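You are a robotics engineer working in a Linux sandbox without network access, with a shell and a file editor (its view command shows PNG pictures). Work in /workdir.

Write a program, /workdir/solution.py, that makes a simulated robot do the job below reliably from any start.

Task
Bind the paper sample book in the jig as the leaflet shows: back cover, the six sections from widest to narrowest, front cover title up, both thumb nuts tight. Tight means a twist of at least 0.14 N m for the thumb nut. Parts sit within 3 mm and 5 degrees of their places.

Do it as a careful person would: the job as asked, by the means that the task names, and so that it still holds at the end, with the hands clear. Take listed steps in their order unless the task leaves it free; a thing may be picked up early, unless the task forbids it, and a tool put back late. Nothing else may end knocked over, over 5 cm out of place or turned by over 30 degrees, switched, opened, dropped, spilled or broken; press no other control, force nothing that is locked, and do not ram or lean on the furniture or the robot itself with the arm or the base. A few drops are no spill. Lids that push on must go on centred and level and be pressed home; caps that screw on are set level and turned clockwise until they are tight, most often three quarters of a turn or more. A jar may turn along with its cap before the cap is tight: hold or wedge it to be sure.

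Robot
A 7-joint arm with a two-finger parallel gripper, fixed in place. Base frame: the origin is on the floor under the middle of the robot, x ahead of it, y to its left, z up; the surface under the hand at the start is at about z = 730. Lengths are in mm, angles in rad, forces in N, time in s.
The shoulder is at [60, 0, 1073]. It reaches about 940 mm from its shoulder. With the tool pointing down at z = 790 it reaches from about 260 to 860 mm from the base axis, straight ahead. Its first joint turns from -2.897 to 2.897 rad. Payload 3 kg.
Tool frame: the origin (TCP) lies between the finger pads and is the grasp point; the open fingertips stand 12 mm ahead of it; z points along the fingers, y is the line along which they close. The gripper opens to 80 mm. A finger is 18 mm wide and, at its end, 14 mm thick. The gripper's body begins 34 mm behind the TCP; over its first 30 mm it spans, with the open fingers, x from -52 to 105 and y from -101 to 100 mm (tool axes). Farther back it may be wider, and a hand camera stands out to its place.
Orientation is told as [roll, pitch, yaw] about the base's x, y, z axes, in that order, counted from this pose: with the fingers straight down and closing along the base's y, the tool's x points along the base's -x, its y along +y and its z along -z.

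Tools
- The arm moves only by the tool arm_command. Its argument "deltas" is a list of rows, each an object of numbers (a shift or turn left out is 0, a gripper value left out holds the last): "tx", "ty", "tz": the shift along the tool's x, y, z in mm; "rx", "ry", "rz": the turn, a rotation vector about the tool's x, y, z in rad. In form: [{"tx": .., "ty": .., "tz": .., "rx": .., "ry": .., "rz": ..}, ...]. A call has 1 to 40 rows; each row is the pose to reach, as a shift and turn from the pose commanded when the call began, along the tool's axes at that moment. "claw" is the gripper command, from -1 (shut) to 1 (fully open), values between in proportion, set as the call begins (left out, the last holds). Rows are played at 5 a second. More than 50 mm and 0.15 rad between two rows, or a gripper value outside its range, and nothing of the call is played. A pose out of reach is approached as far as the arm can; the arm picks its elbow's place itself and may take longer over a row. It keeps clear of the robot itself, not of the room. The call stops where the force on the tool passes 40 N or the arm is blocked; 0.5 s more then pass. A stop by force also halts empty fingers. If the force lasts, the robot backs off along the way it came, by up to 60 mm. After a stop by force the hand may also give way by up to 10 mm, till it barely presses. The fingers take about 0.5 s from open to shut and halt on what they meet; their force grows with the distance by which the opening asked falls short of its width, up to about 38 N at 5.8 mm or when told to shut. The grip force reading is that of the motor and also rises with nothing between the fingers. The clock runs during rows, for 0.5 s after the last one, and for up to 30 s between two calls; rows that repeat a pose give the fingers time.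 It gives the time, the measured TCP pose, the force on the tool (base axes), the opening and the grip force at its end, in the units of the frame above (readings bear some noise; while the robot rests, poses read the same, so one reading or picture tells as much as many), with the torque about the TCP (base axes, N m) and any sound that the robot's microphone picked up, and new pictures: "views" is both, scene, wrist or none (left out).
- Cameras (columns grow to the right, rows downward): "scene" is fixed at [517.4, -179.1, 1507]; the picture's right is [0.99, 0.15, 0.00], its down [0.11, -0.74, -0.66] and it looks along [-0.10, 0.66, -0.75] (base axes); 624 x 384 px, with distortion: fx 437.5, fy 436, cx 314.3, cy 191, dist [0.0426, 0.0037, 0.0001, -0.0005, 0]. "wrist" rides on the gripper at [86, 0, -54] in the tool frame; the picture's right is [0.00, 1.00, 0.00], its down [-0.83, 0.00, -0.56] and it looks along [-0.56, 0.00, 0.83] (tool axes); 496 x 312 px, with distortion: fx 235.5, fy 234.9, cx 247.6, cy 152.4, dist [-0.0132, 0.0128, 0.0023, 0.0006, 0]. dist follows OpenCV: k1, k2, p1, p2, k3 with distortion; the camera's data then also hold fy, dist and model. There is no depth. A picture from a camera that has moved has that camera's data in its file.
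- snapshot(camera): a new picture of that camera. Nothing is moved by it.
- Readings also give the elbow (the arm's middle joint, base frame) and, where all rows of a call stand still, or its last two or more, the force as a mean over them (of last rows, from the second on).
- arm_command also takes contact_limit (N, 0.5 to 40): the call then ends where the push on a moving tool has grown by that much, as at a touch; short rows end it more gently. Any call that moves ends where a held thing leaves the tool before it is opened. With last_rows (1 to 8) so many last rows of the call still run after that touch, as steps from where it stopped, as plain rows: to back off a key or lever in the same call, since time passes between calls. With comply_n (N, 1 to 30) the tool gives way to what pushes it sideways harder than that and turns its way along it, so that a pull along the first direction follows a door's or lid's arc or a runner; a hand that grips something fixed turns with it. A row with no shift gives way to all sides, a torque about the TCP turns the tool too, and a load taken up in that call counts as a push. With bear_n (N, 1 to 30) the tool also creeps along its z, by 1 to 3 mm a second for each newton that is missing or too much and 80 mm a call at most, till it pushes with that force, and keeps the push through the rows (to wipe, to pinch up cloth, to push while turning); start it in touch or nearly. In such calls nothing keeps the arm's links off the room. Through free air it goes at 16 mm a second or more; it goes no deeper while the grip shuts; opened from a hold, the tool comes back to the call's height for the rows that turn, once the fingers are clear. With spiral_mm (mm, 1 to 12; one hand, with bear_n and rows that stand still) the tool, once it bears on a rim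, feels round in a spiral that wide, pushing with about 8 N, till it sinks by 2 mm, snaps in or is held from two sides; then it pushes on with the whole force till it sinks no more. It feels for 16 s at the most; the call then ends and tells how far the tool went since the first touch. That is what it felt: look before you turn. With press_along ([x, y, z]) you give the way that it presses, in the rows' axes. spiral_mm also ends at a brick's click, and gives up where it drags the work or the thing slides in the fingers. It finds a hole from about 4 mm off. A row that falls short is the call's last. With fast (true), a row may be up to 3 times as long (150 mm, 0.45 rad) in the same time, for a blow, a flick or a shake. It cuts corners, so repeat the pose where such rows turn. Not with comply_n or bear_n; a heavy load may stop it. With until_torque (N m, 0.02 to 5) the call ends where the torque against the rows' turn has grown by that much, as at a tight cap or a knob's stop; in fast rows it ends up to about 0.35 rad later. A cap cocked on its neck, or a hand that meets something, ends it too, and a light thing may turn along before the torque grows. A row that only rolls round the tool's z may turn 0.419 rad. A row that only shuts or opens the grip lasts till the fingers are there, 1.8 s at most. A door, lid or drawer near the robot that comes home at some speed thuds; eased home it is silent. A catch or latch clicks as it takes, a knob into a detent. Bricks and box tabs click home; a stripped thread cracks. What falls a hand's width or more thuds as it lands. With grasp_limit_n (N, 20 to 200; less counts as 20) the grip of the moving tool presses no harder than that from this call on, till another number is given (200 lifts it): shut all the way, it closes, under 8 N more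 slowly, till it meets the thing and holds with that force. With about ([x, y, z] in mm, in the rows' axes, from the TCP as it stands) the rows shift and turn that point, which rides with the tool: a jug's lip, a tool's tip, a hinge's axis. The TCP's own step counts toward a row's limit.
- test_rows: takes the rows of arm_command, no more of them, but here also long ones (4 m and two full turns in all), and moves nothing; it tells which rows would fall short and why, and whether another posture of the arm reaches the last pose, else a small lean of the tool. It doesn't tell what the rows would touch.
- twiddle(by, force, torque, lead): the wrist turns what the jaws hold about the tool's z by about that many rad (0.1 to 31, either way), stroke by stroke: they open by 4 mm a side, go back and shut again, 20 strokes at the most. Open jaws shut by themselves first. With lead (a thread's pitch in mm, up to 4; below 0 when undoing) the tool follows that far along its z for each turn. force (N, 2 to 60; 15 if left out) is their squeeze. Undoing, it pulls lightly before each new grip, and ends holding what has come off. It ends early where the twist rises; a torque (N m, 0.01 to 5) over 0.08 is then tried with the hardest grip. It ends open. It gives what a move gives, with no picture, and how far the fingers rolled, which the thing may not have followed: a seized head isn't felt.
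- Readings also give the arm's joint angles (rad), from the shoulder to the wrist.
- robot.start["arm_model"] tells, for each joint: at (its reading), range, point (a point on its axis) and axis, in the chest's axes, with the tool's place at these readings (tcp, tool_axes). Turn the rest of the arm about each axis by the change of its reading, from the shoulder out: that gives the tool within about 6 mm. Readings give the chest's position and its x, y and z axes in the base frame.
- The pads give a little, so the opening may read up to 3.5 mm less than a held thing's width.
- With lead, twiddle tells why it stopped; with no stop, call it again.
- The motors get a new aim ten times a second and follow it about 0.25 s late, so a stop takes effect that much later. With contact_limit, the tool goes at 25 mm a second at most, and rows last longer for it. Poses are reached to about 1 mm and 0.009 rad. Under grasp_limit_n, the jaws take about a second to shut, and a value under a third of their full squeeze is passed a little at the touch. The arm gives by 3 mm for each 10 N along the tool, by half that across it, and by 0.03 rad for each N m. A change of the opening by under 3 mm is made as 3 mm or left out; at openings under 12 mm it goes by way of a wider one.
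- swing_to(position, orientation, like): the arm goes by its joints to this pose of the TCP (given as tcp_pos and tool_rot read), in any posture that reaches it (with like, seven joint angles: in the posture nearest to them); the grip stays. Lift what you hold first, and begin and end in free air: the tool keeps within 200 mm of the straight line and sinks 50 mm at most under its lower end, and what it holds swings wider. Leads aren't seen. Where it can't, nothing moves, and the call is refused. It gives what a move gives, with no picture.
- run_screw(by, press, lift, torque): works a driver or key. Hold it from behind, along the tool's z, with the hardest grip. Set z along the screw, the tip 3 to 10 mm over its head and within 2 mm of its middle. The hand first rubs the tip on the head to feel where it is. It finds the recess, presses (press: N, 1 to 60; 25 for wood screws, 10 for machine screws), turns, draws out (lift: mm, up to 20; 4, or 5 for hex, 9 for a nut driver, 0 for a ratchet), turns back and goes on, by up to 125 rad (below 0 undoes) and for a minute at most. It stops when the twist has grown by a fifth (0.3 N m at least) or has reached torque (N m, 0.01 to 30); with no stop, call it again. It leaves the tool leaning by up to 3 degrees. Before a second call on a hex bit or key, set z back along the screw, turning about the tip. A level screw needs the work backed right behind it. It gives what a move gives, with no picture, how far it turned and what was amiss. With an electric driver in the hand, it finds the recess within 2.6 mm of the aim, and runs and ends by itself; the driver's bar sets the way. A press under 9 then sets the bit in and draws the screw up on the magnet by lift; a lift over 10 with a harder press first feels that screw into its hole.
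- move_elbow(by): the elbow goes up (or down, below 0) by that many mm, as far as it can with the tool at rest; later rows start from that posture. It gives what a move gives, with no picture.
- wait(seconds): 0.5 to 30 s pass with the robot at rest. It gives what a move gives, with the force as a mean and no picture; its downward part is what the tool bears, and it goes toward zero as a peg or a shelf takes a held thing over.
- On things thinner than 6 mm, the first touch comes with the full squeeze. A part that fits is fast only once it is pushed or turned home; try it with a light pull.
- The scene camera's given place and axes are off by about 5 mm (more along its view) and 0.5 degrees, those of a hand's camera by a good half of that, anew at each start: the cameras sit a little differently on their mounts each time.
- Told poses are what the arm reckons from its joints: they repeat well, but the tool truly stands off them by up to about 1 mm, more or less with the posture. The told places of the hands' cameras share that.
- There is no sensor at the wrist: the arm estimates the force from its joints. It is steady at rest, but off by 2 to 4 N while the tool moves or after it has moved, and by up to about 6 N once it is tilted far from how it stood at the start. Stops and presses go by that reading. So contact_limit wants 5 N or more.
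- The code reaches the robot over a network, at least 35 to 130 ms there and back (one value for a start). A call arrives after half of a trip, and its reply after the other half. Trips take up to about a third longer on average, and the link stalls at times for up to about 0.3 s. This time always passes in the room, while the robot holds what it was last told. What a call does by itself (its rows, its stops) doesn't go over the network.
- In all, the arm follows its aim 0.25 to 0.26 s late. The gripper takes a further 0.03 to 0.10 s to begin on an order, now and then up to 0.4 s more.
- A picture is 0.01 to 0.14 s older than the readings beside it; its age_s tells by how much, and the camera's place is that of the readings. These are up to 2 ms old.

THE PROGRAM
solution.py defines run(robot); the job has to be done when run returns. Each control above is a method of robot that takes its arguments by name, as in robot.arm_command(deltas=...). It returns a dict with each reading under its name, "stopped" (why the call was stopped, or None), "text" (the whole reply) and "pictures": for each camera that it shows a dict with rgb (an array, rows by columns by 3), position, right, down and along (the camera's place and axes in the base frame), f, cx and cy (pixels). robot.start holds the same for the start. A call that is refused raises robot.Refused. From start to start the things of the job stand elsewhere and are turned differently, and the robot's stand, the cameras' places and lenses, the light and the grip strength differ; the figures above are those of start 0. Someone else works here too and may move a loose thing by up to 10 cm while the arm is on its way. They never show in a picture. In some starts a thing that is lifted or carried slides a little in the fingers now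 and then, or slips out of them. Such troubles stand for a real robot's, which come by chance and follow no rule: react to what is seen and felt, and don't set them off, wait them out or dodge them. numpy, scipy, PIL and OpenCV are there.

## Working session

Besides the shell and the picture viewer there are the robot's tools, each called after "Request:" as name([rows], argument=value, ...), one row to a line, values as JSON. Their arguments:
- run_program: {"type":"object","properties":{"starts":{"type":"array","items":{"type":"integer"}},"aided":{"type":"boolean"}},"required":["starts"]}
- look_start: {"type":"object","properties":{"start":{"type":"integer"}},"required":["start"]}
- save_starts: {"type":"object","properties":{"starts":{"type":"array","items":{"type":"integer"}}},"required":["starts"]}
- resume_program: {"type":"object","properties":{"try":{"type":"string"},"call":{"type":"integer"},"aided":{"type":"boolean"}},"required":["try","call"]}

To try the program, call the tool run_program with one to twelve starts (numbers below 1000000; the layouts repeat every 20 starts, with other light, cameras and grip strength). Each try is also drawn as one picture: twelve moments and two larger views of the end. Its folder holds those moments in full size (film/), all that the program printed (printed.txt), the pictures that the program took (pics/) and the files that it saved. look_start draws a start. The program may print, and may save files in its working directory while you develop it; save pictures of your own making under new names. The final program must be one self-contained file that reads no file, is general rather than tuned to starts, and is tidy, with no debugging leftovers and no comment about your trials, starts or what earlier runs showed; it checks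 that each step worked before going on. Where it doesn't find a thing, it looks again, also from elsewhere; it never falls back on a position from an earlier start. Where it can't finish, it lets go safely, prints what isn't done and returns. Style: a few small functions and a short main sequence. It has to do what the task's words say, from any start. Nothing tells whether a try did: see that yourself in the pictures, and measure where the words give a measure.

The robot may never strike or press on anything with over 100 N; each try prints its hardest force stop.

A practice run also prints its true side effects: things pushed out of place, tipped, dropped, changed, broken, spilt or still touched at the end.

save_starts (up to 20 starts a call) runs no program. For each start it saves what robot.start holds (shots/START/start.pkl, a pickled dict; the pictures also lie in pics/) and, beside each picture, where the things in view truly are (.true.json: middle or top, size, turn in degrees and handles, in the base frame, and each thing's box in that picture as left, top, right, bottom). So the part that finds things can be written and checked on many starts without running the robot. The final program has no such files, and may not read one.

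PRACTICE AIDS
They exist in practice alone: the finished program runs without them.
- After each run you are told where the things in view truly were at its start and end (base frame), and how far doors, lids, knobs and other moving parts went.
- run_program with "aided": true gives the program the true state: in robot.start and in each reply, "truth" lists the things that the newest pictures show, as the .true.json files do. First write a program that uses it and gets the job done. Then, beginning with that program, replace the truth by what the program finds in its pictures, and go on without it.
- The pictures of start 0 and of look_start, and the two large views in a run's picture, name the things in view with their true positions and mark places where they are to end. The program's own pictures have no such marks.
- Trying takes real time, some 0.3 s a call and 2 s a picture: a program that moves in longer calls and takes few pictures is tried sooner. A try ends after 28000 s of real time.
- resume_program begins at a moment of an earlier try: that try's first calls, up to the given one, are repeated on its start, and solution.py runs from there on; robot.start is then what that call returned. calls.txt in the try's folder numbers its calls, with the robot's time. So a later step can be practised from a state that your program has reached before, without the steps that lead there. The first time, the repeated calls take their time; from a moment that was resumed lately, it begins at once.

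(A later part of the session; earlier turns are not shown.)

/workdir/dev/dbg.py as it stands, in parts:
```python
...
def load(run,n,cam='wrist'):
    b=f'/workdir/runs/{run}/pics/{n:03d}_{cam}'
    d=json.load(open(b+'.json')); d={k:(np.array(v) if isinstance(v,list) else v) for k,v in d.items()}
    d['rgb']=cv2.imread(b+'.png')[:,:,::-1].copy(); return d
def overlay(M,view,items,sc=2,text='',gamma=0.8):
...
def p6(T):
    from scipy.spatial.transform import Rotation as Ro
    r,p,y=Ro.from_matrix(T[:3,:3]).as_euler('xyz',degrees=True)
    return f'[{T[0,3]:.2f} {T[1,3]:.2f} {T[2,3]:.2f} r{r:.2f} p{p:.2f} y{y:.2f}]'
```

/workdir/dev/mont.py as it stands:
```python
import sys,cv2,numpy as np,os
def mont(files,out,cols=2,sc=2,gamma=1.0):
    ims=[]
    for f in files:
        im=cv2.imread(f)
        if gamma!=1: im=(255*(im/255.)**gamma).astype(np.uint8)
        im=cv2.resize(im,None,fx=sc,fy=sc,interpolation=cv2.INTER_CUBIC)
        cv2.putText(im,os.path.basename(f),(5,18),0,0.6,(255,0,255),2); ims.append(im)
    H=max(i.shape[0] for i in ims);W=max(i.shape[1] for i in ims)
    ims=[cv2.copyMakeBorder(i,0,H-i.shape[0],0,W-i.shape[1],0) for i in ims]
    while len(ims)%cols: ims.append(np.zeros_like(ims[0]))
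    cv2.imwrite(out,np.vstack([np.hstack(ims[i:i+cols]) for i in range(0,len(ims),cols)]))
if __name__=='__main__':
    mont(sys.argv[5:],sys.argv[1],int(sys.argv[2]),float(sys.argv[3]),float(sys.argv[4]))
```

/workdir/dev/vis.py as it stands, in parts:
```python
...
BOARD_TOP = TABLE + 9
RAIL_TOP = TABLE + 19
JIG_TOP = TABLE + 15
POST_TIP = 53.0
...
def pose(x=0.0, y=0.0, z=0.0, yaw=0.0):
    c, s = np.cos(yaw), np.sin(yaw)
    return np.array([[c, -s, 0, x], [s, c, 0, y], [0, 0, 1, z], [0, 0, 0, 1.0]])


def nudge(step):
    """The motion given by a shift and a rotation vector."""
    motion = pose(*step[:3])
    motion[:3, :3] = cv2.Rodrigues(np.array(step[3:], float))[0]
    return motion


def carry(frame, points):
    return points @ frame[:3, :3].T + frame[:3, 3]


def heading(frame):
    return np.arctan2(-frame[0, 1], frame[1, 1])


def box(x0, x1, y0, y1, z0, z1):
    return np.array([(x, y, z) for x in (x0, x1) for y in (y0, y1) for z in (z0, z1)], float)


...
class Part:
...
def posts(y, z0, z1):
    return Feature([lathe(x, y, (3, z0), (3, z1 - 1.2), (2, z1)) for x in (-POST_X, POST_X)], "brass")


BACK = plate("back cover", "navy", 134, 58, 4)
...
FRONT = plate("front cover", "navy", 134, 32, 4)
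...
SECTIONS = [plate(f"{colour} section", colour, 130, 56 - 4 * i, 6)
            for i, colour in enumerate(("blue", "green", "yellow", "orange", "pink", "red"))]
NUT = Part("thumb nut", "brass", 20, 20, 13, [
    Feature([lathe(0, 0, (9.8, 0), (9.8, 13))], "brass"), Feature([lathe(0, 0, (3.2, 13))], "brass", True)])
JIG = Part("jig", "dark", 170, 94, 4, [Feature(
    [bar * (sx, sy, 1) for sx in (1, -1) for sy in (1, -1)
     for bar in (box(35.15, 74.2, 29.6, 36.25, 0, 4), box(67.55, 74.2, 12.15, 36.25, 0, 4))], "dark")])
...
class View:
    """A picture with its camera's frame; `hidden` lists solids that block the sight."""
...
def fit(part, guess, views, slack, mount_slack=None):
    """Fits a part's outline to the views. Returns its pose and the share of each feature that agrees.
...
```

View /workdir/v/a.png

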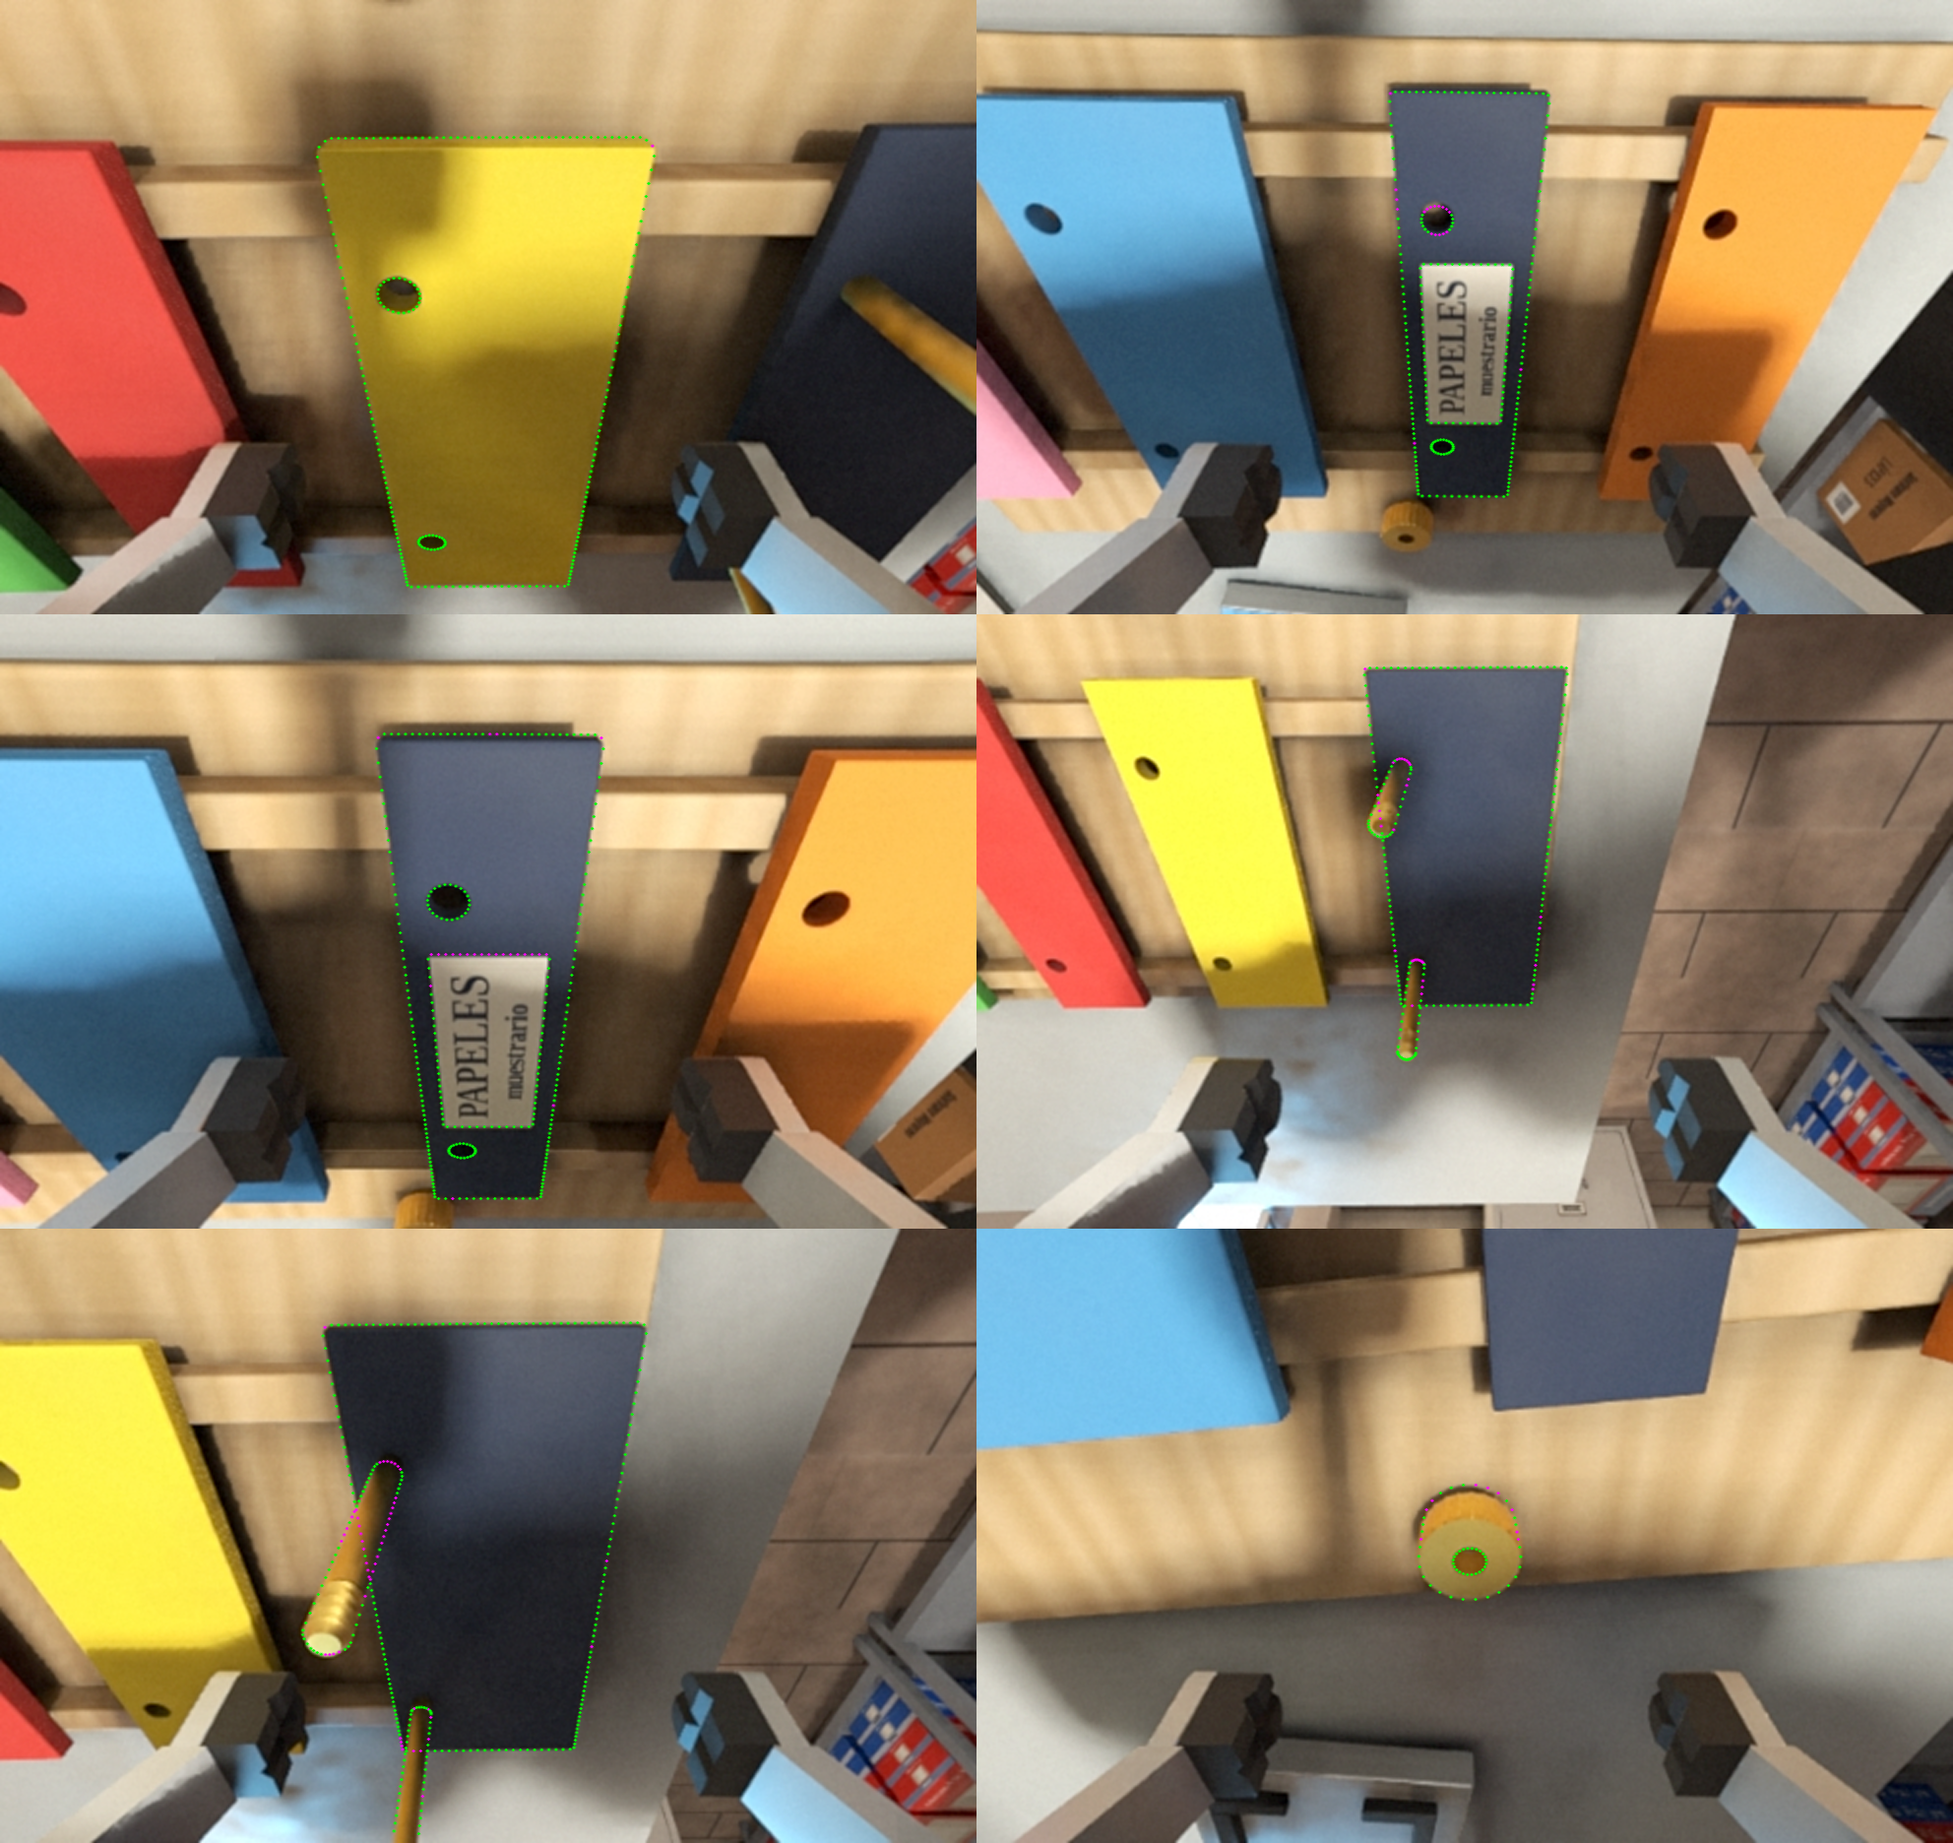

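```bash
cd /workdir/dev; cat > mech.py <<'EOF'
from vis import *
from dbg import p6
FINGERTIP=12.0
FLIP=np.array([-1,1,-1,-1,1,-1.])
def wrap(a): return (a+np.pi)%(2*np.pi)-np.pi
def bearing(f): return np.arctan2(f[1,3],f[0,3])
def wrist(f): return wrap(heading(f)-bearing(f)-0.785)
def steps_of(m): return np.r_[m[:3,3],Rotation.from_matrix(m[:3,:3]).as_rotvec()]
def up(f,dz): return pose(z=dz)@f
inv=np.linalg.inv
class Arm:
    def __init__(s,robot):
        s.robot=robot; s.mount=np.eye(4); s.read(robot.start); s.aim=s.hand
    def read(s,reply):
        s.reply=reply; s.hand=pose(*reply['tcp_pos']); s.hand[:3,:3]=Rotation.from_euler('xyz',reply['tool_rot']).as_matrix()
        s.opening=reply['gripper_width']
        if reply['stopped']: s.aim=s.hand; print('   STOP',reply['stopped'])
        return reply['stopped']
    def play(s,frames,**o):
        rows=[dict(zip(('tx','ty','tz','rx','ry','rz'),(steps_of(inv(s.aim)@f)*FLIP).tolist())) for f in frames]
        s.aim=frames[-1]
        return s.read(s.robot.arm_command(deltas=rows,**o))
    def move(s,goal,step=40,**o):
        a=s.aim; turn=wrist(goal)-wrist(a)+wrap(bearing(goal)-bearing(a))
        shift=goal[:3,3]-a[:3,3]
        lean=steps_of(inv(a@pose(yaw=turn))@goal)[3:]
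        n=int(max(np.linalg.norm(shift)/step,(abs(turn)+np.linalg.norm(lean))/0.13)-1e-6)+1
        fr=[pose(*shift*t)@a@pose(yaw=turn*t)@nudge(np.r_[0,0,0,lean*t]) for t in np.arange(1,n+1)/n]
        for i in range(0,n,20):
            st=s.play(fr[i:i+20],**o)
            if st: return st
    def travel(s,goal,z):
        z=max(z,goal[2,3])
        if s.aim[2,3]<z-1: s.move(up(s.aim,z-s.aim[2,3]))
        s.move(up(goal,z-goal[2,3]))
        if z>goal[2,3]: s.move(goal)
    def jaws(s,w,**o): return s.play([s.aim]*2,claw=float(np.clip(w/40-1,-1,1)),**o)
    def settle(s,goal,tol=0.35,arm=45,tries=6):
        s.move(goal)
        for k in range(tries):
            e=steps_of(inv(s.hand)@goal)
            miss=np.hypot(e[0],abs(e[1])+arm*abs(e[5]))
            if miss<tol: break
            s.play([s.aim@nudge(e*0.6)])
        print('   settle',k,round(miss,2),np.round(e*[1,1,1,1e3,1e3,1e3],2))
    def look(s):
        r=s.robot.snapshot(camera='wrist')
        w=s.opening/2
        fingers=[carry(s.hand,np.vstack([box(-10,10,w-1.5,w+15,-13,12),box(-12,12,w+6,w+27,30,36)])*(1,k,1)) for k in (1,-1)]
        return View(r['pictures']['wrist'],s.mount,fingers)
EOF
cd ..; cat > solution.py <<'EOF'
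import sys, os, pickle
sys.path.insert(0,'/workdir/dev')
from mech import *
import vis, dbg
np.set_printoptions(precision=2,suppress=True,linewidth=200)
IM=[]
def show(v,items,text):
    IM.append(dbg.overlay(vis,v,items,text=text)); cv2.imwrite(f'o{len(IM):02d}.png',IM[-1])
LOG=[]
def run(robot):
    a=Arm(robot)
    look0=a.look
    def look(tag=''):
        v=look0(); LOG.append((tag,v.rgb.astype(np.uint8),v.told,v.frame,a.hand,a.opening)); pickle.dump(LOG,open('log.pkl','wb')); return v
    T={t['name'].split()[0]:t for t in robot.start['truth']}
    def tp(n,z): t=T[n]; return pose(*t['centre'][:2],z,np.radians(t['yaw']))
    jig=tp('binding',JIG_TOP)
    if abs(wrap(heading(jig)+np.pi-bearing(jig)-np.pi/2))>np.pi/2: jig=jig@pose(yaw=np.pi)
    vs=[]
    for yaw,dx,z in [(np.pi/2,20,90),(0,10,90),(np.pi,10,110),(np.pi,0,55)]:
        g=jig@pose(yaw=yaw)@pose(dx,0,z)
        if abs(wrist(g))>2.6: g=jig@pose(yaw=-yaw-np.pi/2)@pose(dx,0,z)
        a.travel(g,0); vs.append(look('cal'))
    jig,s=fit(JIG,jig,vs,[3,3,.3,.002,.002,.03],[4,4,4,.006,.006,.006]); a.mount=inv(vs[0].told)@vs[0].frame
    print('jig',p6(jig),s,p6(a.mount))
    jig=pose(*jig[:3,3],heading(jig))
    a.jaws(20); a.travel(jig@pose(0,0,17,np.pi),0); a.move(jig@pose(0,0,7,np.pi),step=0.5,contact_limit=5)
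    print('touch',a.hand[2,3],a.reply['force']); a.move(up(a.aim,30))
    level=0
    for part in [BACK]+SECTIONS+[FRONT]:
        over=1.0 if part is BACK else 2.5
        g=tp(part.name.split()[0],RAIL_TOP)
        a.travel(g@pose(0,0,70,np.pi),830); a.jaws(part.width+12)
        v=look(part.name); w,s=fit(part,g,[v],[2.5,2.5,.7,.003,.003,.03]); print(part.name,p6(w),s)
        gp=pose(w[0,3],w[1,3],RAIL_TOP,heading(w))@pose(0,0,FINGERTIP-over,np.pi)
        a.move(up(gp,12)); a.move(gp,step=4,contact_limit=8)
        a.jaws(0,grasp_limit_n=25); print(' grip',a.opening,a.reply['grip_force'],a.reply['force'],a.reply['time'])
        grip=inv(a.hand)@w; print(' expect',p6(grip))
        a.move(up(a.aim,20))
        v=look('held '+part.name); h,s=fit(part,a.hand@grip,[v],[1.5,1,1,.01,.02,.015]); grip=inv(a.hand)@h; print(' held',p6(grip),s,a.opening)
        place=jig@pose(0,29-part.width/2,level)
        hover=(10 if part is BACK else POST_TIP+5)-level
        a.travel(up(place,hover)@inv(grip),825)
        v=look('held '+part.name); h,s=fit(part,a.hand@grip,[v],[1.5,1,1,.01,.02,.015]); grip=inv(a.hand)@h; print(' held',p6(grip),s,a.opening)
        show(v,[(part,h)],part.name)
        a.settle(up(place,hover-3)@inv(grip))
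        if part is not BACK:
            a.move(up(a.aim,-9),step=1,contact_limit=6); print(' in',p6(inv(place)@a.hand@grip),a.reply['force'])
            v=look('in '+part.name); h,s=fit(part,a.hand@grip,[v],[1.5,1,1,.01,.02,.015]); print(' held',p6(inv(a.hand)@h),s); show(v,[(part,h)],'in')
            if hover-12>6: a.move(up(a.aim,6-(hover-12)),step=4,contact_limit=8)
        a.move(up(a.aim,-10),step=0.8,contact_limit=6); print(' down',p6(inv(place)@a.hand@grip),a.reply['force'],a.hand[2,3]-JIG_TOP-level)
        a.jaws(part.width+8); print(' open',a.reply['force'])
        a.move(up(a.aim,60)); a.jaws(80)
        v=look('placed '+part.name); w,s=fit(part,place,[v],[1,1,1,.01,.01,.01]); j,sj=fit(JIG,jig,[v],[1,1,.5,.002,.002,.01])
        print(' placed',p6(inv(place)@w),s,'jig',p6(inv(jig)@j),sj); show(v,[(part,w),(JIG,j)],'placed')
        level+=part.height
    pickle.dump((jig,a.mount),open('state.pkl','wb'))
EOF
```

```text
(no output)
```

Request:
run_program(starts=[0], aided=true)

```text
start 0: the program ran to its end; ended at 244 s after 222 calls; force stops 1, the hardest at 40 N; side effects: none; picture: runs/005_start0/film.png
truly, at the start (base frame, mm): binding jig middle [402.0, 504.0, 739.0], turned 128.0 degrees; back cover middle [134.0, 593.0, 775.0], turned -45.0 degrees; blue paper section middle [597.0, 322.0, 752.0], turned -39.0 degrees; green paper section middle [300.0, 759.0, 752.0], turned -45.0 degrees; yellow paper section middle [194.0, 653.0, 752.0], turned -45.0 degrees; orange paper section middle [505.0, 209.0, 752.0], turned -39.0 degrees; pink paper section middle [648.0, 384.0, 752.0], turned -39.0 degrees; red paper section middle [246.0, 706.0, 752.0], turned -45.0 degrees; front cover middle [549.0,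 263.0, 751.0], turned -39.0 degrees; thumb nut middle [270.0, 593.0, 745.0], turned -45.0 degrees; thumb nut middle [489.0, 341.0, 745.0], turned -39.0 degrees; left paper board middle [230.0, 661.0, 739.0], turned -45.0 degrees
truly, at the end (base frame, mm): binding jig middle [402.0, 504.0, 739.0], turned 128.0 degrees; back cover middle [402.0, 503.0, 770.0], turned -52.0 degrees; blue paper section middle [402.0, 504.0, 751.0], turned -52.0 degrees; green paper section middle [404.0, 504.0, 757.0], turned -52.0 degrees; yellow paper section middle [406.0, 507.0, 763.0], turned -52.0 degrees; orange paper section middle [407.0, 507.0, 769.0], turned -52.0 degrees; pink paper section middle [410.0, 509.0, 775.0], turned -52.0 degrees; red paper section middle [411.0, 510.0, 781.0], turned -52.0 degrees; front cover middle [413.0, 510.0, 786.0], turned -52.0 degrees; thumb nut middle [270.0, 593.0, 745.0], turned -45.0 degrees; thumb nut middle [489.0, 341.0, 745.0], turned -39.0 degrees; sample book leaflet middle [533.0, 740.0, 863.0], turned -47.0 degrees; left paper board middle [230.0, 661.0, 739.0], turned -45.0 degrees; right paper board middle [560.0, 309.0, 739.0], turned -39.0 degrees
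71]
pink section [646.86 384.55 749.13 r0.00 p0.02 y-39.18] [0.85 1.  ]
 grip 39.4 22.9 [-1.0, -0.5, 1.2] 171.3
 expect [-0.35 -0.72 -9.67 r-0.17 p0.14 y179.93]
 held [0.21 -0.28 -9.67 r-0.29 p0.26 y-179.82] [0.79 1.  ] 39.4
 held [0.08 -0.02 -10.09 r-0.41 p0.41 y-179.92] [0.98 1.  ] 39.4
   settle 5 0.42 [-0.38  0.08  0.82 -0.18 -1.86 -1.87]
 in [0.79 0.45 19.07 r0.10 p0.01 y-0.01] [0.0, -1.4, -1.0]
 held [0.16 0.31 -9.93 r-0.49 p0.24 y-179.89] [0.97 1.  ]
   STOP stopped in row 12: the force on the tool changed by as much as was asked; the commanded pose now lies on the row's line, as far along as the tool got
 down [0.35 0.52 0.97 r-0.01 p0.01 y-0.01] [-0.6, -1.7, 1.5] 11.100000000000023
 open [-0.4, -1.1, 0.4]
 placed [0.26 0.46 -1.03 r0.14 p0.09 y0.11] [0.88 0.69] jig [0.09 -0.02 0.16 r0.00 p-0.00 y-0.03] [0.73]
red section [245.09 706.61 749.04 r-0.02 p0.06 y-44.81] [1. 1.]
 grip 35.3 22.9 [0.9, -1.3, -0.8] 202.1
 expect [0.01 0.14 -9.46 r-0.02 p0.06 y-179.92]
 held [0.23 0.21 -8.89 r-0.01 p0.10 y-179.90] [1.   0.88] 35.3
 held [0.28 0.14 -9.04 r-0.18 p-0.01 y-179.88] [1.  0.9] 35.3
   settle 1 0.22 [ 0.16  0.04  0.07 -2.2  -5.25  2.48]
 in [0.12 0.23 11.43 r-0.13 p-0.30 y-0.14] [-0.7, -0.3, 0.8]
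 held [-0.10 0.14 -9.05 r-0.24 p0.23 y-179.84] [0.97 0.96]
   STOP stopped in row 10: the force on the tool changed by as much as was asked; the commanded pose now lies on the row's line, as far along as the tool got
 down [-0.12 0.26 1.83 r-0.18 p-0.19 y-0.14] [-0.5, -1.8, -0.1] 10.899999999999977
 open [-0.3, -1.6, -1.3]
 placed [0.10 0.27 -1.06 r-0.18 p-0.15 y-0.04] [1.   0.67] jig [0.36 -0.06 0.28 r-0.00 p0.02 y-0.08] [0.73]
front cover [547.44 264.45 748.77 r-0.02 p0.07 y-39.19] [0.86 0.88 1.  ]
 grip 31.2 22.1 [-0.4, 0.7, -1.1] 227.2
 expect [0.83 0.13 -9.14 r-0.02 p-0.16 y179.69]
 held [1.07 0.09 -8.84 r-0.20 p0.13 y179.72] [1.   1.   0.84] 31.2
 held [1.49 -0.44 -8.87 r-0.20 p0.01 y179.82] [0.96 0.62 1.  ] 31.2
   settle 3 0.32 [ 0.27  0.13  0.11 -1.43  0.2   0.72]
 in [0.12 -0.40 6.19 r-0.08 p0.01 y-0.04] [0.5, 0.4, 0.6]
 held [1.98 -0.12 -8.85 r-0.39 p0.10 y179.90] [0.89 0.62 1.  ]
   STOP stopped in row 9: the force on the tool changed by as much as was asked; the commanded pose now lies on the row's line, as far along as the tool got
 down [0.22 -0.10 1.99 r-0.08 p0.01 y-0.04] [-0.1, 0.0, 2.9] 10.899999999999977
 open [0.1, 0.0, 2.1]
 placed [1.19 -0.80 -0.85 r-0.01 p-0.23 y0.03] [0.99 0.65 1.  ] jig [0.09 -0.20 0.19 r-0.02 p-0.00 y-0.03] [0.82]
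```

```bash
cd /workdir; cut -c1-150 runs/005_start0/printed.txt | head -70; cd runs/005_start0; python3 ../../dev/mont.py ../../v/a.png 2 1 1 o01.png o02.png o03.png o04.png o05.png o23.png
```

```text
jig [401.17 504.74 745.03 r0.01 p0.00 y-51.74] [0.98] [-1.17 0.12 4.25 r-0.09 p0.43 y-0.14]
   STOP stopped in row 18: the force on the tool changed by as much as was asked; the commanded pose now lies on the row's line, as far along as the t
touch 756.0 [-1.8, -0.4, 0.9]
back cover [132.80 593.92 748.79 r-0.12 p0.08 y-44.80] [0.93 0.73]
 grip 57.1 22.6 [-1.3, 0.9, -0.3] 30.6
 expect [0.93 -1.20 -11.31 r-0.23 p0.08 y179.87]
 held [1.11 0.14 -11.58 r-0.61 p-0.08 y-179.91] [0.96 0.81] 57.1
 held [1.17 0.61 -11.30 r-0.61 p-0.19 y-179.82] [0.92 0.78] 57.1
   settle 5 0.48 [ 0.11  0.31 -0.26  1.43 -2.36 -3.62]
   STOP stopped in row 10: the force on the tool passed its limit at 40 N (the readings are from after the stop); the commanded pose is now the measur
 down [-0.15 -0.09 0.17 r-0.09 p0.44 y0.09] [-0.8, 1.0, -1.4] 11.5
 open [-1.0, 1.0, -0.7]
 placed [-0.16 0.21 -0.98 r-0.22 p0.16 y-0.00] [0.89 0.76] jig [0.29 -0.10 -0.04 r-0.02 p0.04 y-0.03] [0.93]
blue section [595.12 323.58 748.16 r-0.09 p-0.05 y-39.20] [1.   0.67]
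 grip 55.2 22.5 [0.8, -0.4, 0.7] 55.8
 expect [-0.28 0.23 -10.54 r-0.38 p0.07 y-179.92]
 held [-1.25 -0.55 -9.40 r-0.55 p0.15 y-179.94] [1. 1.] 55.2
 held [-1.52 0.16 -9.52 r-0.76 p0.22 y-179.86] [0.98 1.  ] 55.2
   settle 3 0.26 [ 0.21 -0.07  0.15  2.7  -3.31  1.98]
 in [0.28 -0.18 42.05 r-0.25 p0.04 y-0.12] [-0.1, 0.8, -0.2]
 held [-1.19 -0.13 -9.33 r-0.56 p0.20 y-179.86] [0.98 1.  ]
   STOP stopped in row 9: the force on the tool changed by as much as was asked; the commanded pose now lies on the row's line, as far along as the to
 down [-0.45 0.02 1.65 r-0.25 p0.04 y-0.12] [0.5, -0.7, 0.6] 11.200000000000045
 open [0.4, -0.4, -0.7]
 placed [-0.85 0.01 -1.03 r-0.19 p-0.04 y-0.09] [0.77 0.79] jig [0.06 -0.02 -0.38 r-0.01 p0.06 y-0.06] [0.8]
green section [298.75 760.24 749.00 r-0.01 p0.07 y-44.77] [0.99 1.  ]
 grip 51.4 22.2 [-0.8, -0.8, 2.4] 83.8
 expect [0.56 -1.69 -10.61 r-0.41 p0.07 y-179.93]
 held [-0.10 -0.10 -10.77 r-0.53 p0.12 y-179.76] [0.99 1.  ] 51.4
 held [-0.48 -0.23 -10.54 r-0.53 p0.13 y-179.81] [0.99 0.9 ] 51.4
   settle 2 0.29 [-0.16 -0.2   0.16  0.68 -4.76 -0.82]
 in [0.53 -0.19 36.14 r0.04 p-0.27 y0.04] [-0.7, 1.5, -0.7]
 held [-0.35 0.10 -10.76 r-0.60 p0.08 y-179.88] [0.99 0.85]
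   STOP stopped in row 10: the force on the tool changed by as much as was asked; the commanded pose now lies on the row's line, as far along as the t
 down [1.00 0.08 0.74 r0.04 p-0.27 y0.04] [-0.8, 0.2, 2.4] 11.299999999999955
 open [-1.9, 0.0, 1.8]
 placed [0.23 -1.08 -1.33 r-0.01 p-0.03 y0.41] [0.81 0.79] jig [0.15 -0.33 0.04 r-0.01 p0.03 y-0.01] [0.75]
yellow section [192.84 654.19 748.91 r-0.03 p0.09 y-44.81] [0.92 1.  ]
 grip 47.3 22.2 [1.2, -1.2, 1.0] 113.5
 expect [-0.36 1.25 -11.09 r-0.03 p-0.14 y-179.91]
 held [-0.45 0.06 -10.53 r-0.59 p-0.02 y179.95] [0.99 1.  ] 47.3
 held [-0.48 -0.00 -10.75 r-0.51 p-0.04 y-179.99] [0.99 0.92] 47.3
   settle 5 0.31 [ 0.12 -0.26  0.48  5.07  2.28 -0.6 ]
 in [0.20 -0.40 29.82 r0.29 p0.07 y0.04] [0.6, -0.7, -1.6]
 held [-0.60 -0.07 -10.58 r-0.39 p-0.02 y179.99] [0.99 1.  ]
   STOP stopped in row 11: the force on the tool changed by as much as was asked; the commanded pose now lies on the row's line, as far along as the t
 down [-0.57 -0.61 0.42 r0.00 p0.07 y0.04] [-1.1, -1.9, 0.0] 11.200000000000045
 open [-0.4, -1.7, -0.1]
 placed [-1.32 -0.94 -1.56 r-0.10 p-0.24 y0.14] [0.96 0.6 ] jig [0.26 -0.24 0.19 r-0.01 p0.00 y-0.03] [0.78]
orange section [503.62 210.01 749.33 r0.01 p0.04 y-39.19] [0.85 1.  ]
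 grip 43.2 22.0 [-1.7, 0.5, 0.2] 142.2
 expect [-0.29 -0.74 -9.57 r-0.16 p0.15 y179.86]
 held [0.13 -0.45 -9.42 r-0.47 p0.19 y179.92] [0.94 0.9 ] 43.2
 held [0.28 0.33 -9.79 r-0.43 p0.23 y-179.92] [1.   0.96] 43.2
   settle 5 0.44 [-0.02 -0.26  0.22 -0.46  0.98 -3.88]
   STOP stopped in row 7: the force on the tool changed by as much as was asked; the commanded pose now lies on the row's line, as far along as the to
 in [0.77 0.55 28.87 r0.09 p-0.17 y0.11] [-1.1, -1.1, 0.3]
 held [0.33 0.05 -9.77 r-0.34 p0.23 y-179.98] [0.98 1.  ]
 down [-0.02 0.59 2.18 r-0.03 p0.23 y0.11] [1.3, 1.4, 3.2] 12.0
 open [0.6, 0.5, 1.1]
 placed [0.49 0.86 -0.85 r-0.02 p-0.05 y-0.03] [0.95 0.83] jig [0.13 -0.05 0.03 r-0.00 p0.01 y-0.03] [0.71]
pink section [646.86 384.55 749.13 r0.00 p0.02 y-39.18] [0.85 1.  ]
 grip 39.4 22.9 [-1.0, -0.5, 1.2] 171.3
 expect [-0.35 -0.72 -9.67 r-0.17 p0.14 y179.93]
 held [0.21 -0.28 -9.67 r-0.29 p0.26 y-179.82] [0.79 1.  ] 39.4
 held [0.08 -0.02 -10.09 r-0.41 p0.41 y-179.92] [0.98 1.  ] 39.4
   settle 5 0.42 [-0.38  0.08  0.82 -0.18 -1.86 -1.87]
 in [0.79 0.45 19.07 r0.10 p0.01 y-0.01] [0.0, -1.4, -1.0]
 held [0.16 0.31 -9.93 r-0.49 p0.24 y-179.89] [0.97 1.  ]
   STOP stopped in row 12: the force on the tool changed by as much as was asked; the commanded pose now lies on the row's line, as far along as the t
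```

View /workdir/v/a.png

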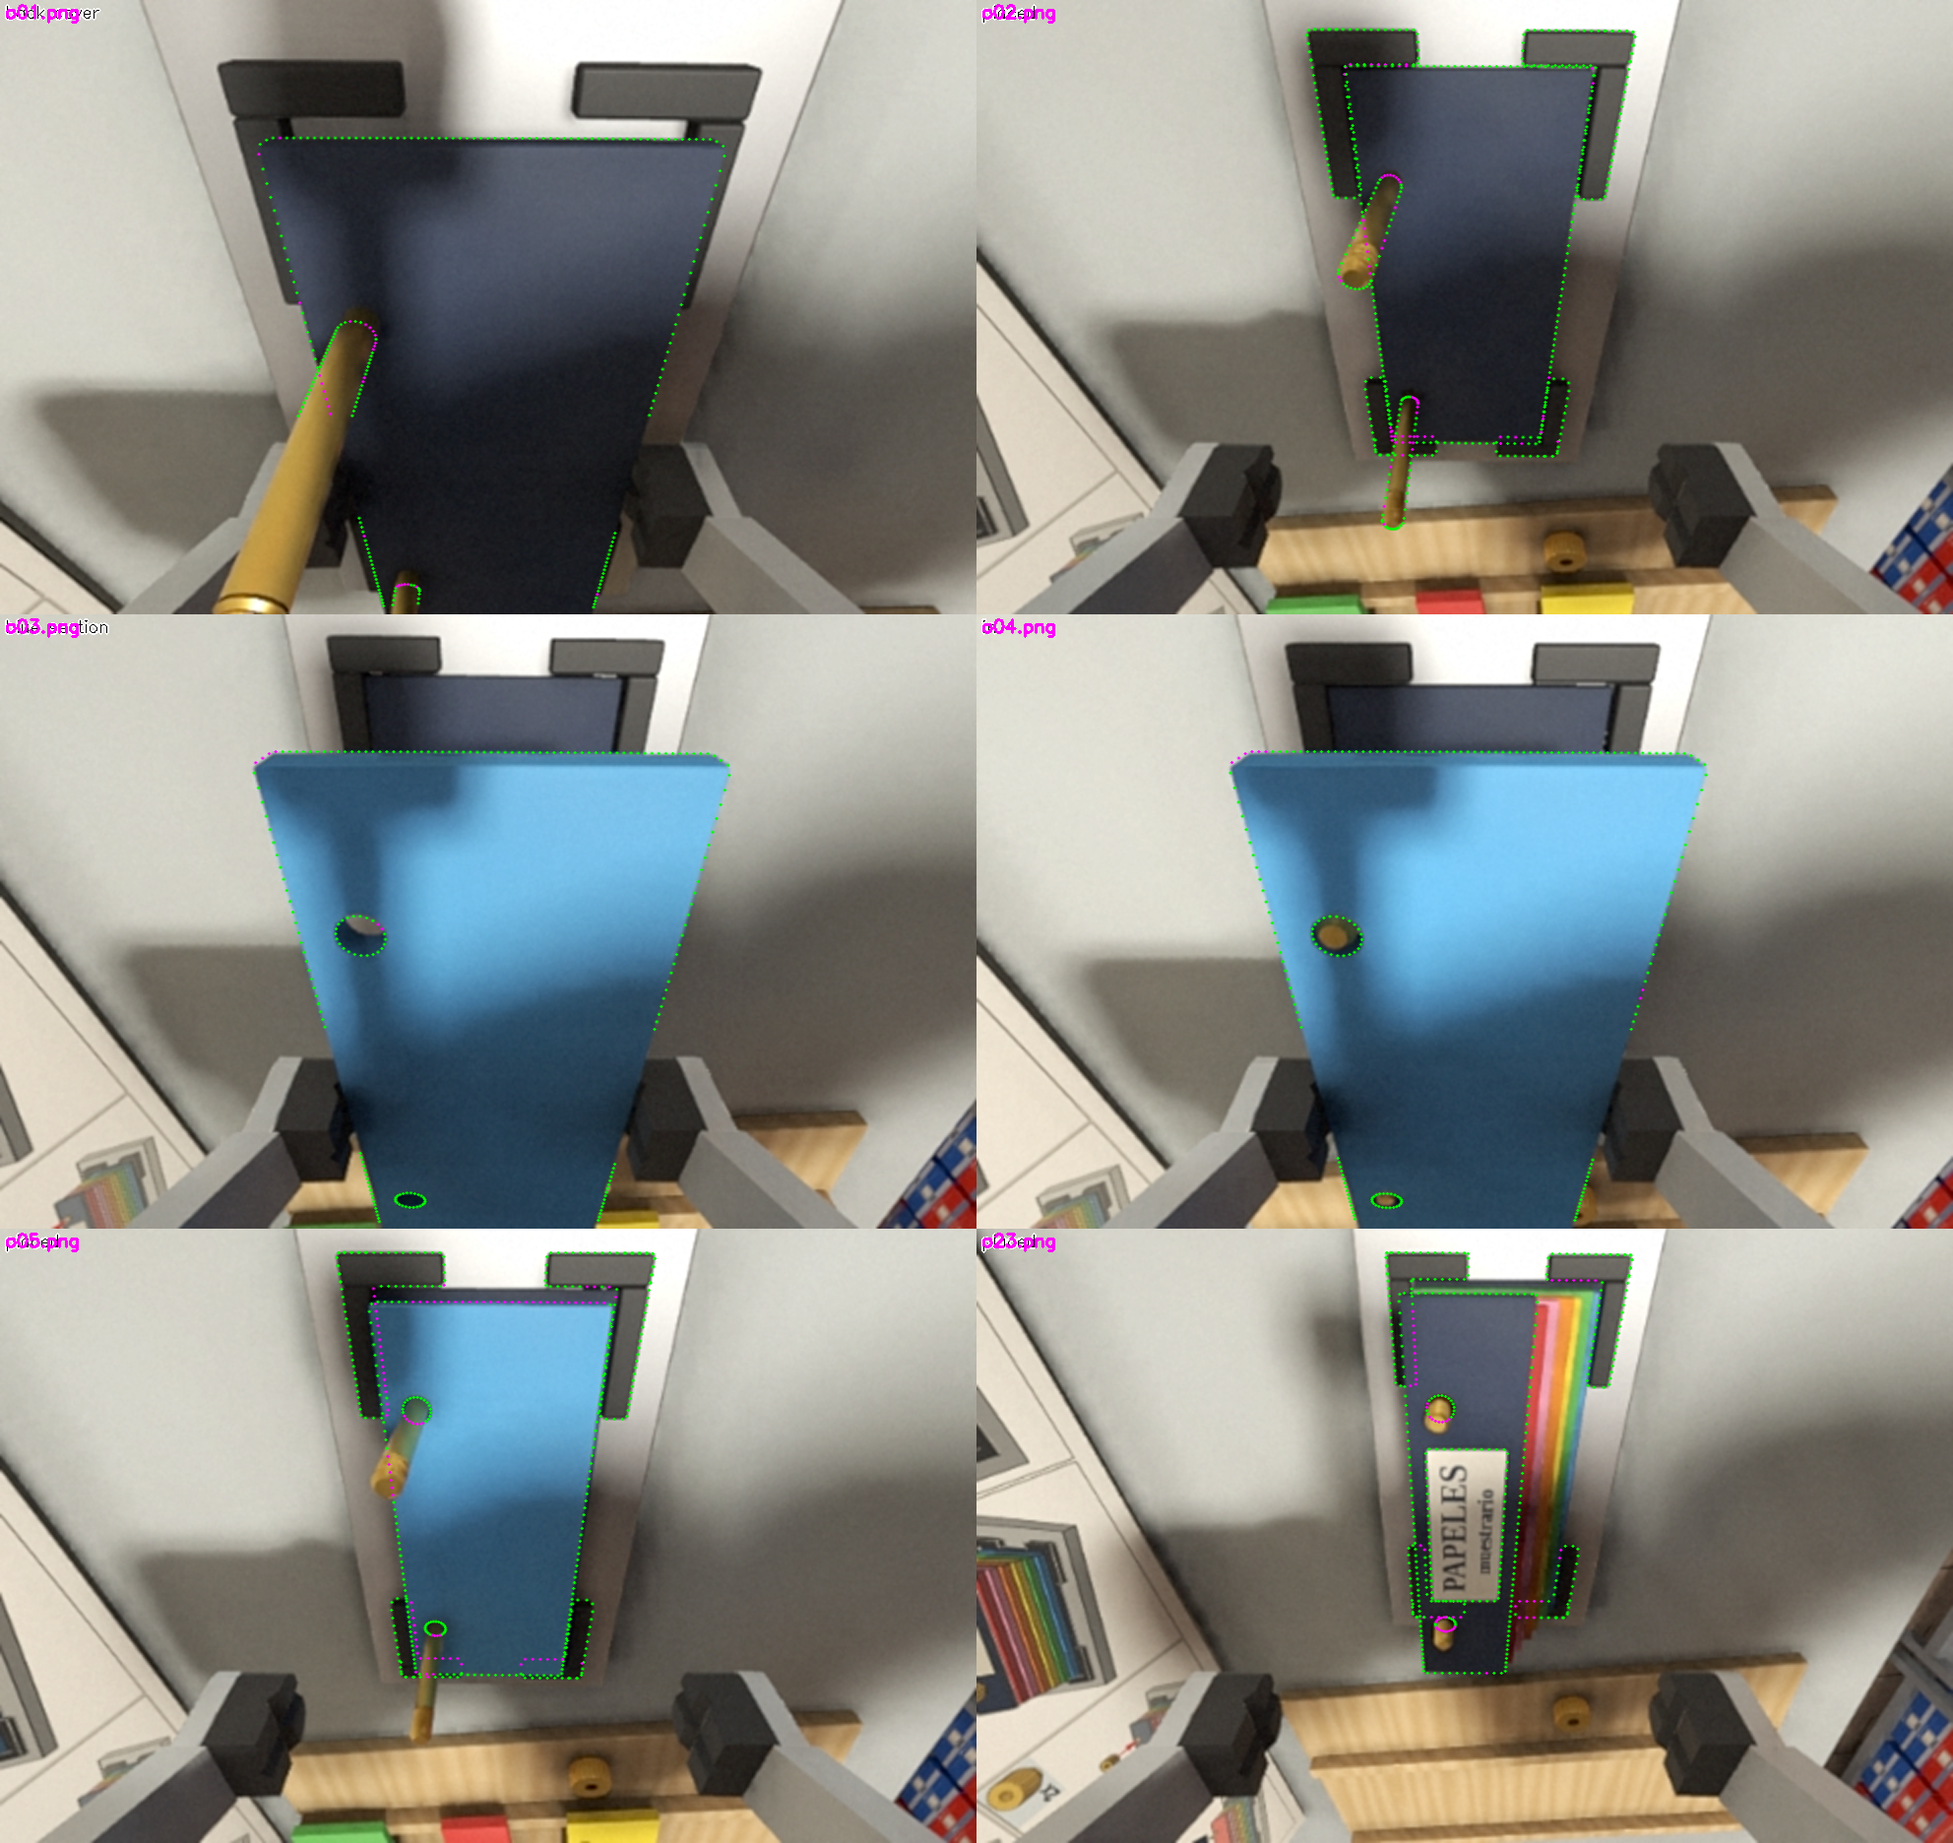

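```bash
cd /workdir; tail -3 runs/005_start0/calls.txt; cat > solution.py <<'EOF'
import sys, os, pickle
sys.path.insert(0,'/workdir/dev')
from mech import *
import vis, dbg
np.set_printoptions(precision=2,suppress=True,linewidth=200)
IM=[]
def show(v,items,text):
    IM.append(dbg.overlay(vis,v,items,text=text)); cv2.imwrite(f'o{len(IM):02d}.png',IM[-1])
LOG=[]
def run(robot):
    a=Arm(robot)
    jig,a.mount=pickle.load(open('/workdir/runs/005_start0/state.pkl','rb')); jig=up(jig,-1)
    look0=a.look
    def look(tag=''):
        v=look0(); LOG.append((tag,v.rgb.astype(np.uint8),v.told,v.frame,a.hand,a.opening)); pickle.dump(LOG,open('log.pkl','wb')); return v
    P=Part('posts','brass',0,0,0,[posts(20,44,53)])
    v=look('posts'); b,s=fit(P,jig,[v],[1,1,.3,.001,.001,.01]); print('posts',p6(inv(jig)@b),s); show(v,[(P,b)],'posts')
    a.move(jig@pose(0,20,110,np.pi/2)@pose(-20,0,0));v2=look('posts'); b2,s=fit(P,jig,[v2],[1,1,.3,.001,.001,.01]); print('posts',p6(inv(jig)@b2),s); show(v2,[(P,b2)],'posts')
    b,s=fit(P,jig,[v,v2],[1,1,1,.001,.001,.01]); print('posts',p6(inv(jig)@b),s)
    for (x,y,yaw),px in (((270,593,-45),-40),((489,341,-39),40)):
        g=pose(x,y,BOARD_TOP,np.radians(yaw+180))
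        a.travel(g@pose(55,0,45),830); a.jaws(36)
        v=look('nut'); w,s=fit(NUT,g,[v],[2.5,2.5,.5,1e-4,1e-4,1e-4]); print('nut',p6(w),s); show(v,[(NUT,w)],'nut')
        gp=up(pose(*w[:2,3],BOARD_TOP,heading(g)),14.5)
        a.move(up(gp,20)); v=look('nut'); w2,s=fit(NUT,g,[v],[2.5,2.5,.5,1e-4,1e-4,1e-4]); print('nut',p6(w2),s); show(v,[(NUT,w2)],'nut')
        a.move(gp,step=4,contact_limit=8); a.jaws(0,grasp_limit_n=25); print(' grip',a.opening,a.reply['grip_force'])
        grip=inv(a.hand)@w; print(' expect',p6(grip))
        a.move(up(a.aim,20))
        v=look('held nut'); h,s=fit(NUT,a.hand@grip,[v],[1,1,.5,.01,.02,1e-4]); print(' held',p6(inv(a.hand)@h),s); show(v,[(NUT,h)],'held')
        grip=pose(grip[0,3],0,grip[2,3])
        place=b@pose(px,20,53,np.pi)
        a.travel(up(place,6)@inv(grip),825)
        v=look('held nut'); h,s=fit(NUT,a.hand@grip,[v],[1,1,.5,.01,.02,1e-4]); print(' held',p6(inv(a.hand)@h),s); show(v,[(NUT,h),(P,b)],'held')
        a.settle(up(place,2)@inv(grip))
        a.move(up(a.aim,-9),step=0.5,contact_limit=5); print(' in',p6(inv(place)@a.hand@grip),a.reply['force'])
        v=look('on post'); show(v,[],'on post')
        for k in range(4):
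            a.read(robot.twiddle(by=12,force=15,torque=0.2,lead=2.0 if px<0 else 1.0)); a.aim=a.hand
            print(a.reply['text']); print({k:v for k,v in a.reply.items() if k not in ('text','truth')}); print(' at',p6(inv(place)@a.hand@grip))
            v=look('twiddled'); show(v,[],'twiddled')
            if a.reply['stopped'] or 'twist' in a.reply['text']: break
        a.move(up(a.aim,50))
    a.jaws(80); a.travel(jig@pose(0,20,80,np.pi/2)@pose(-20,0,0),860); look('end')
EOF
```

```text
220 242.7 s arm_command
221 243.8 s arm_command
222 243.9 s snapshot
```

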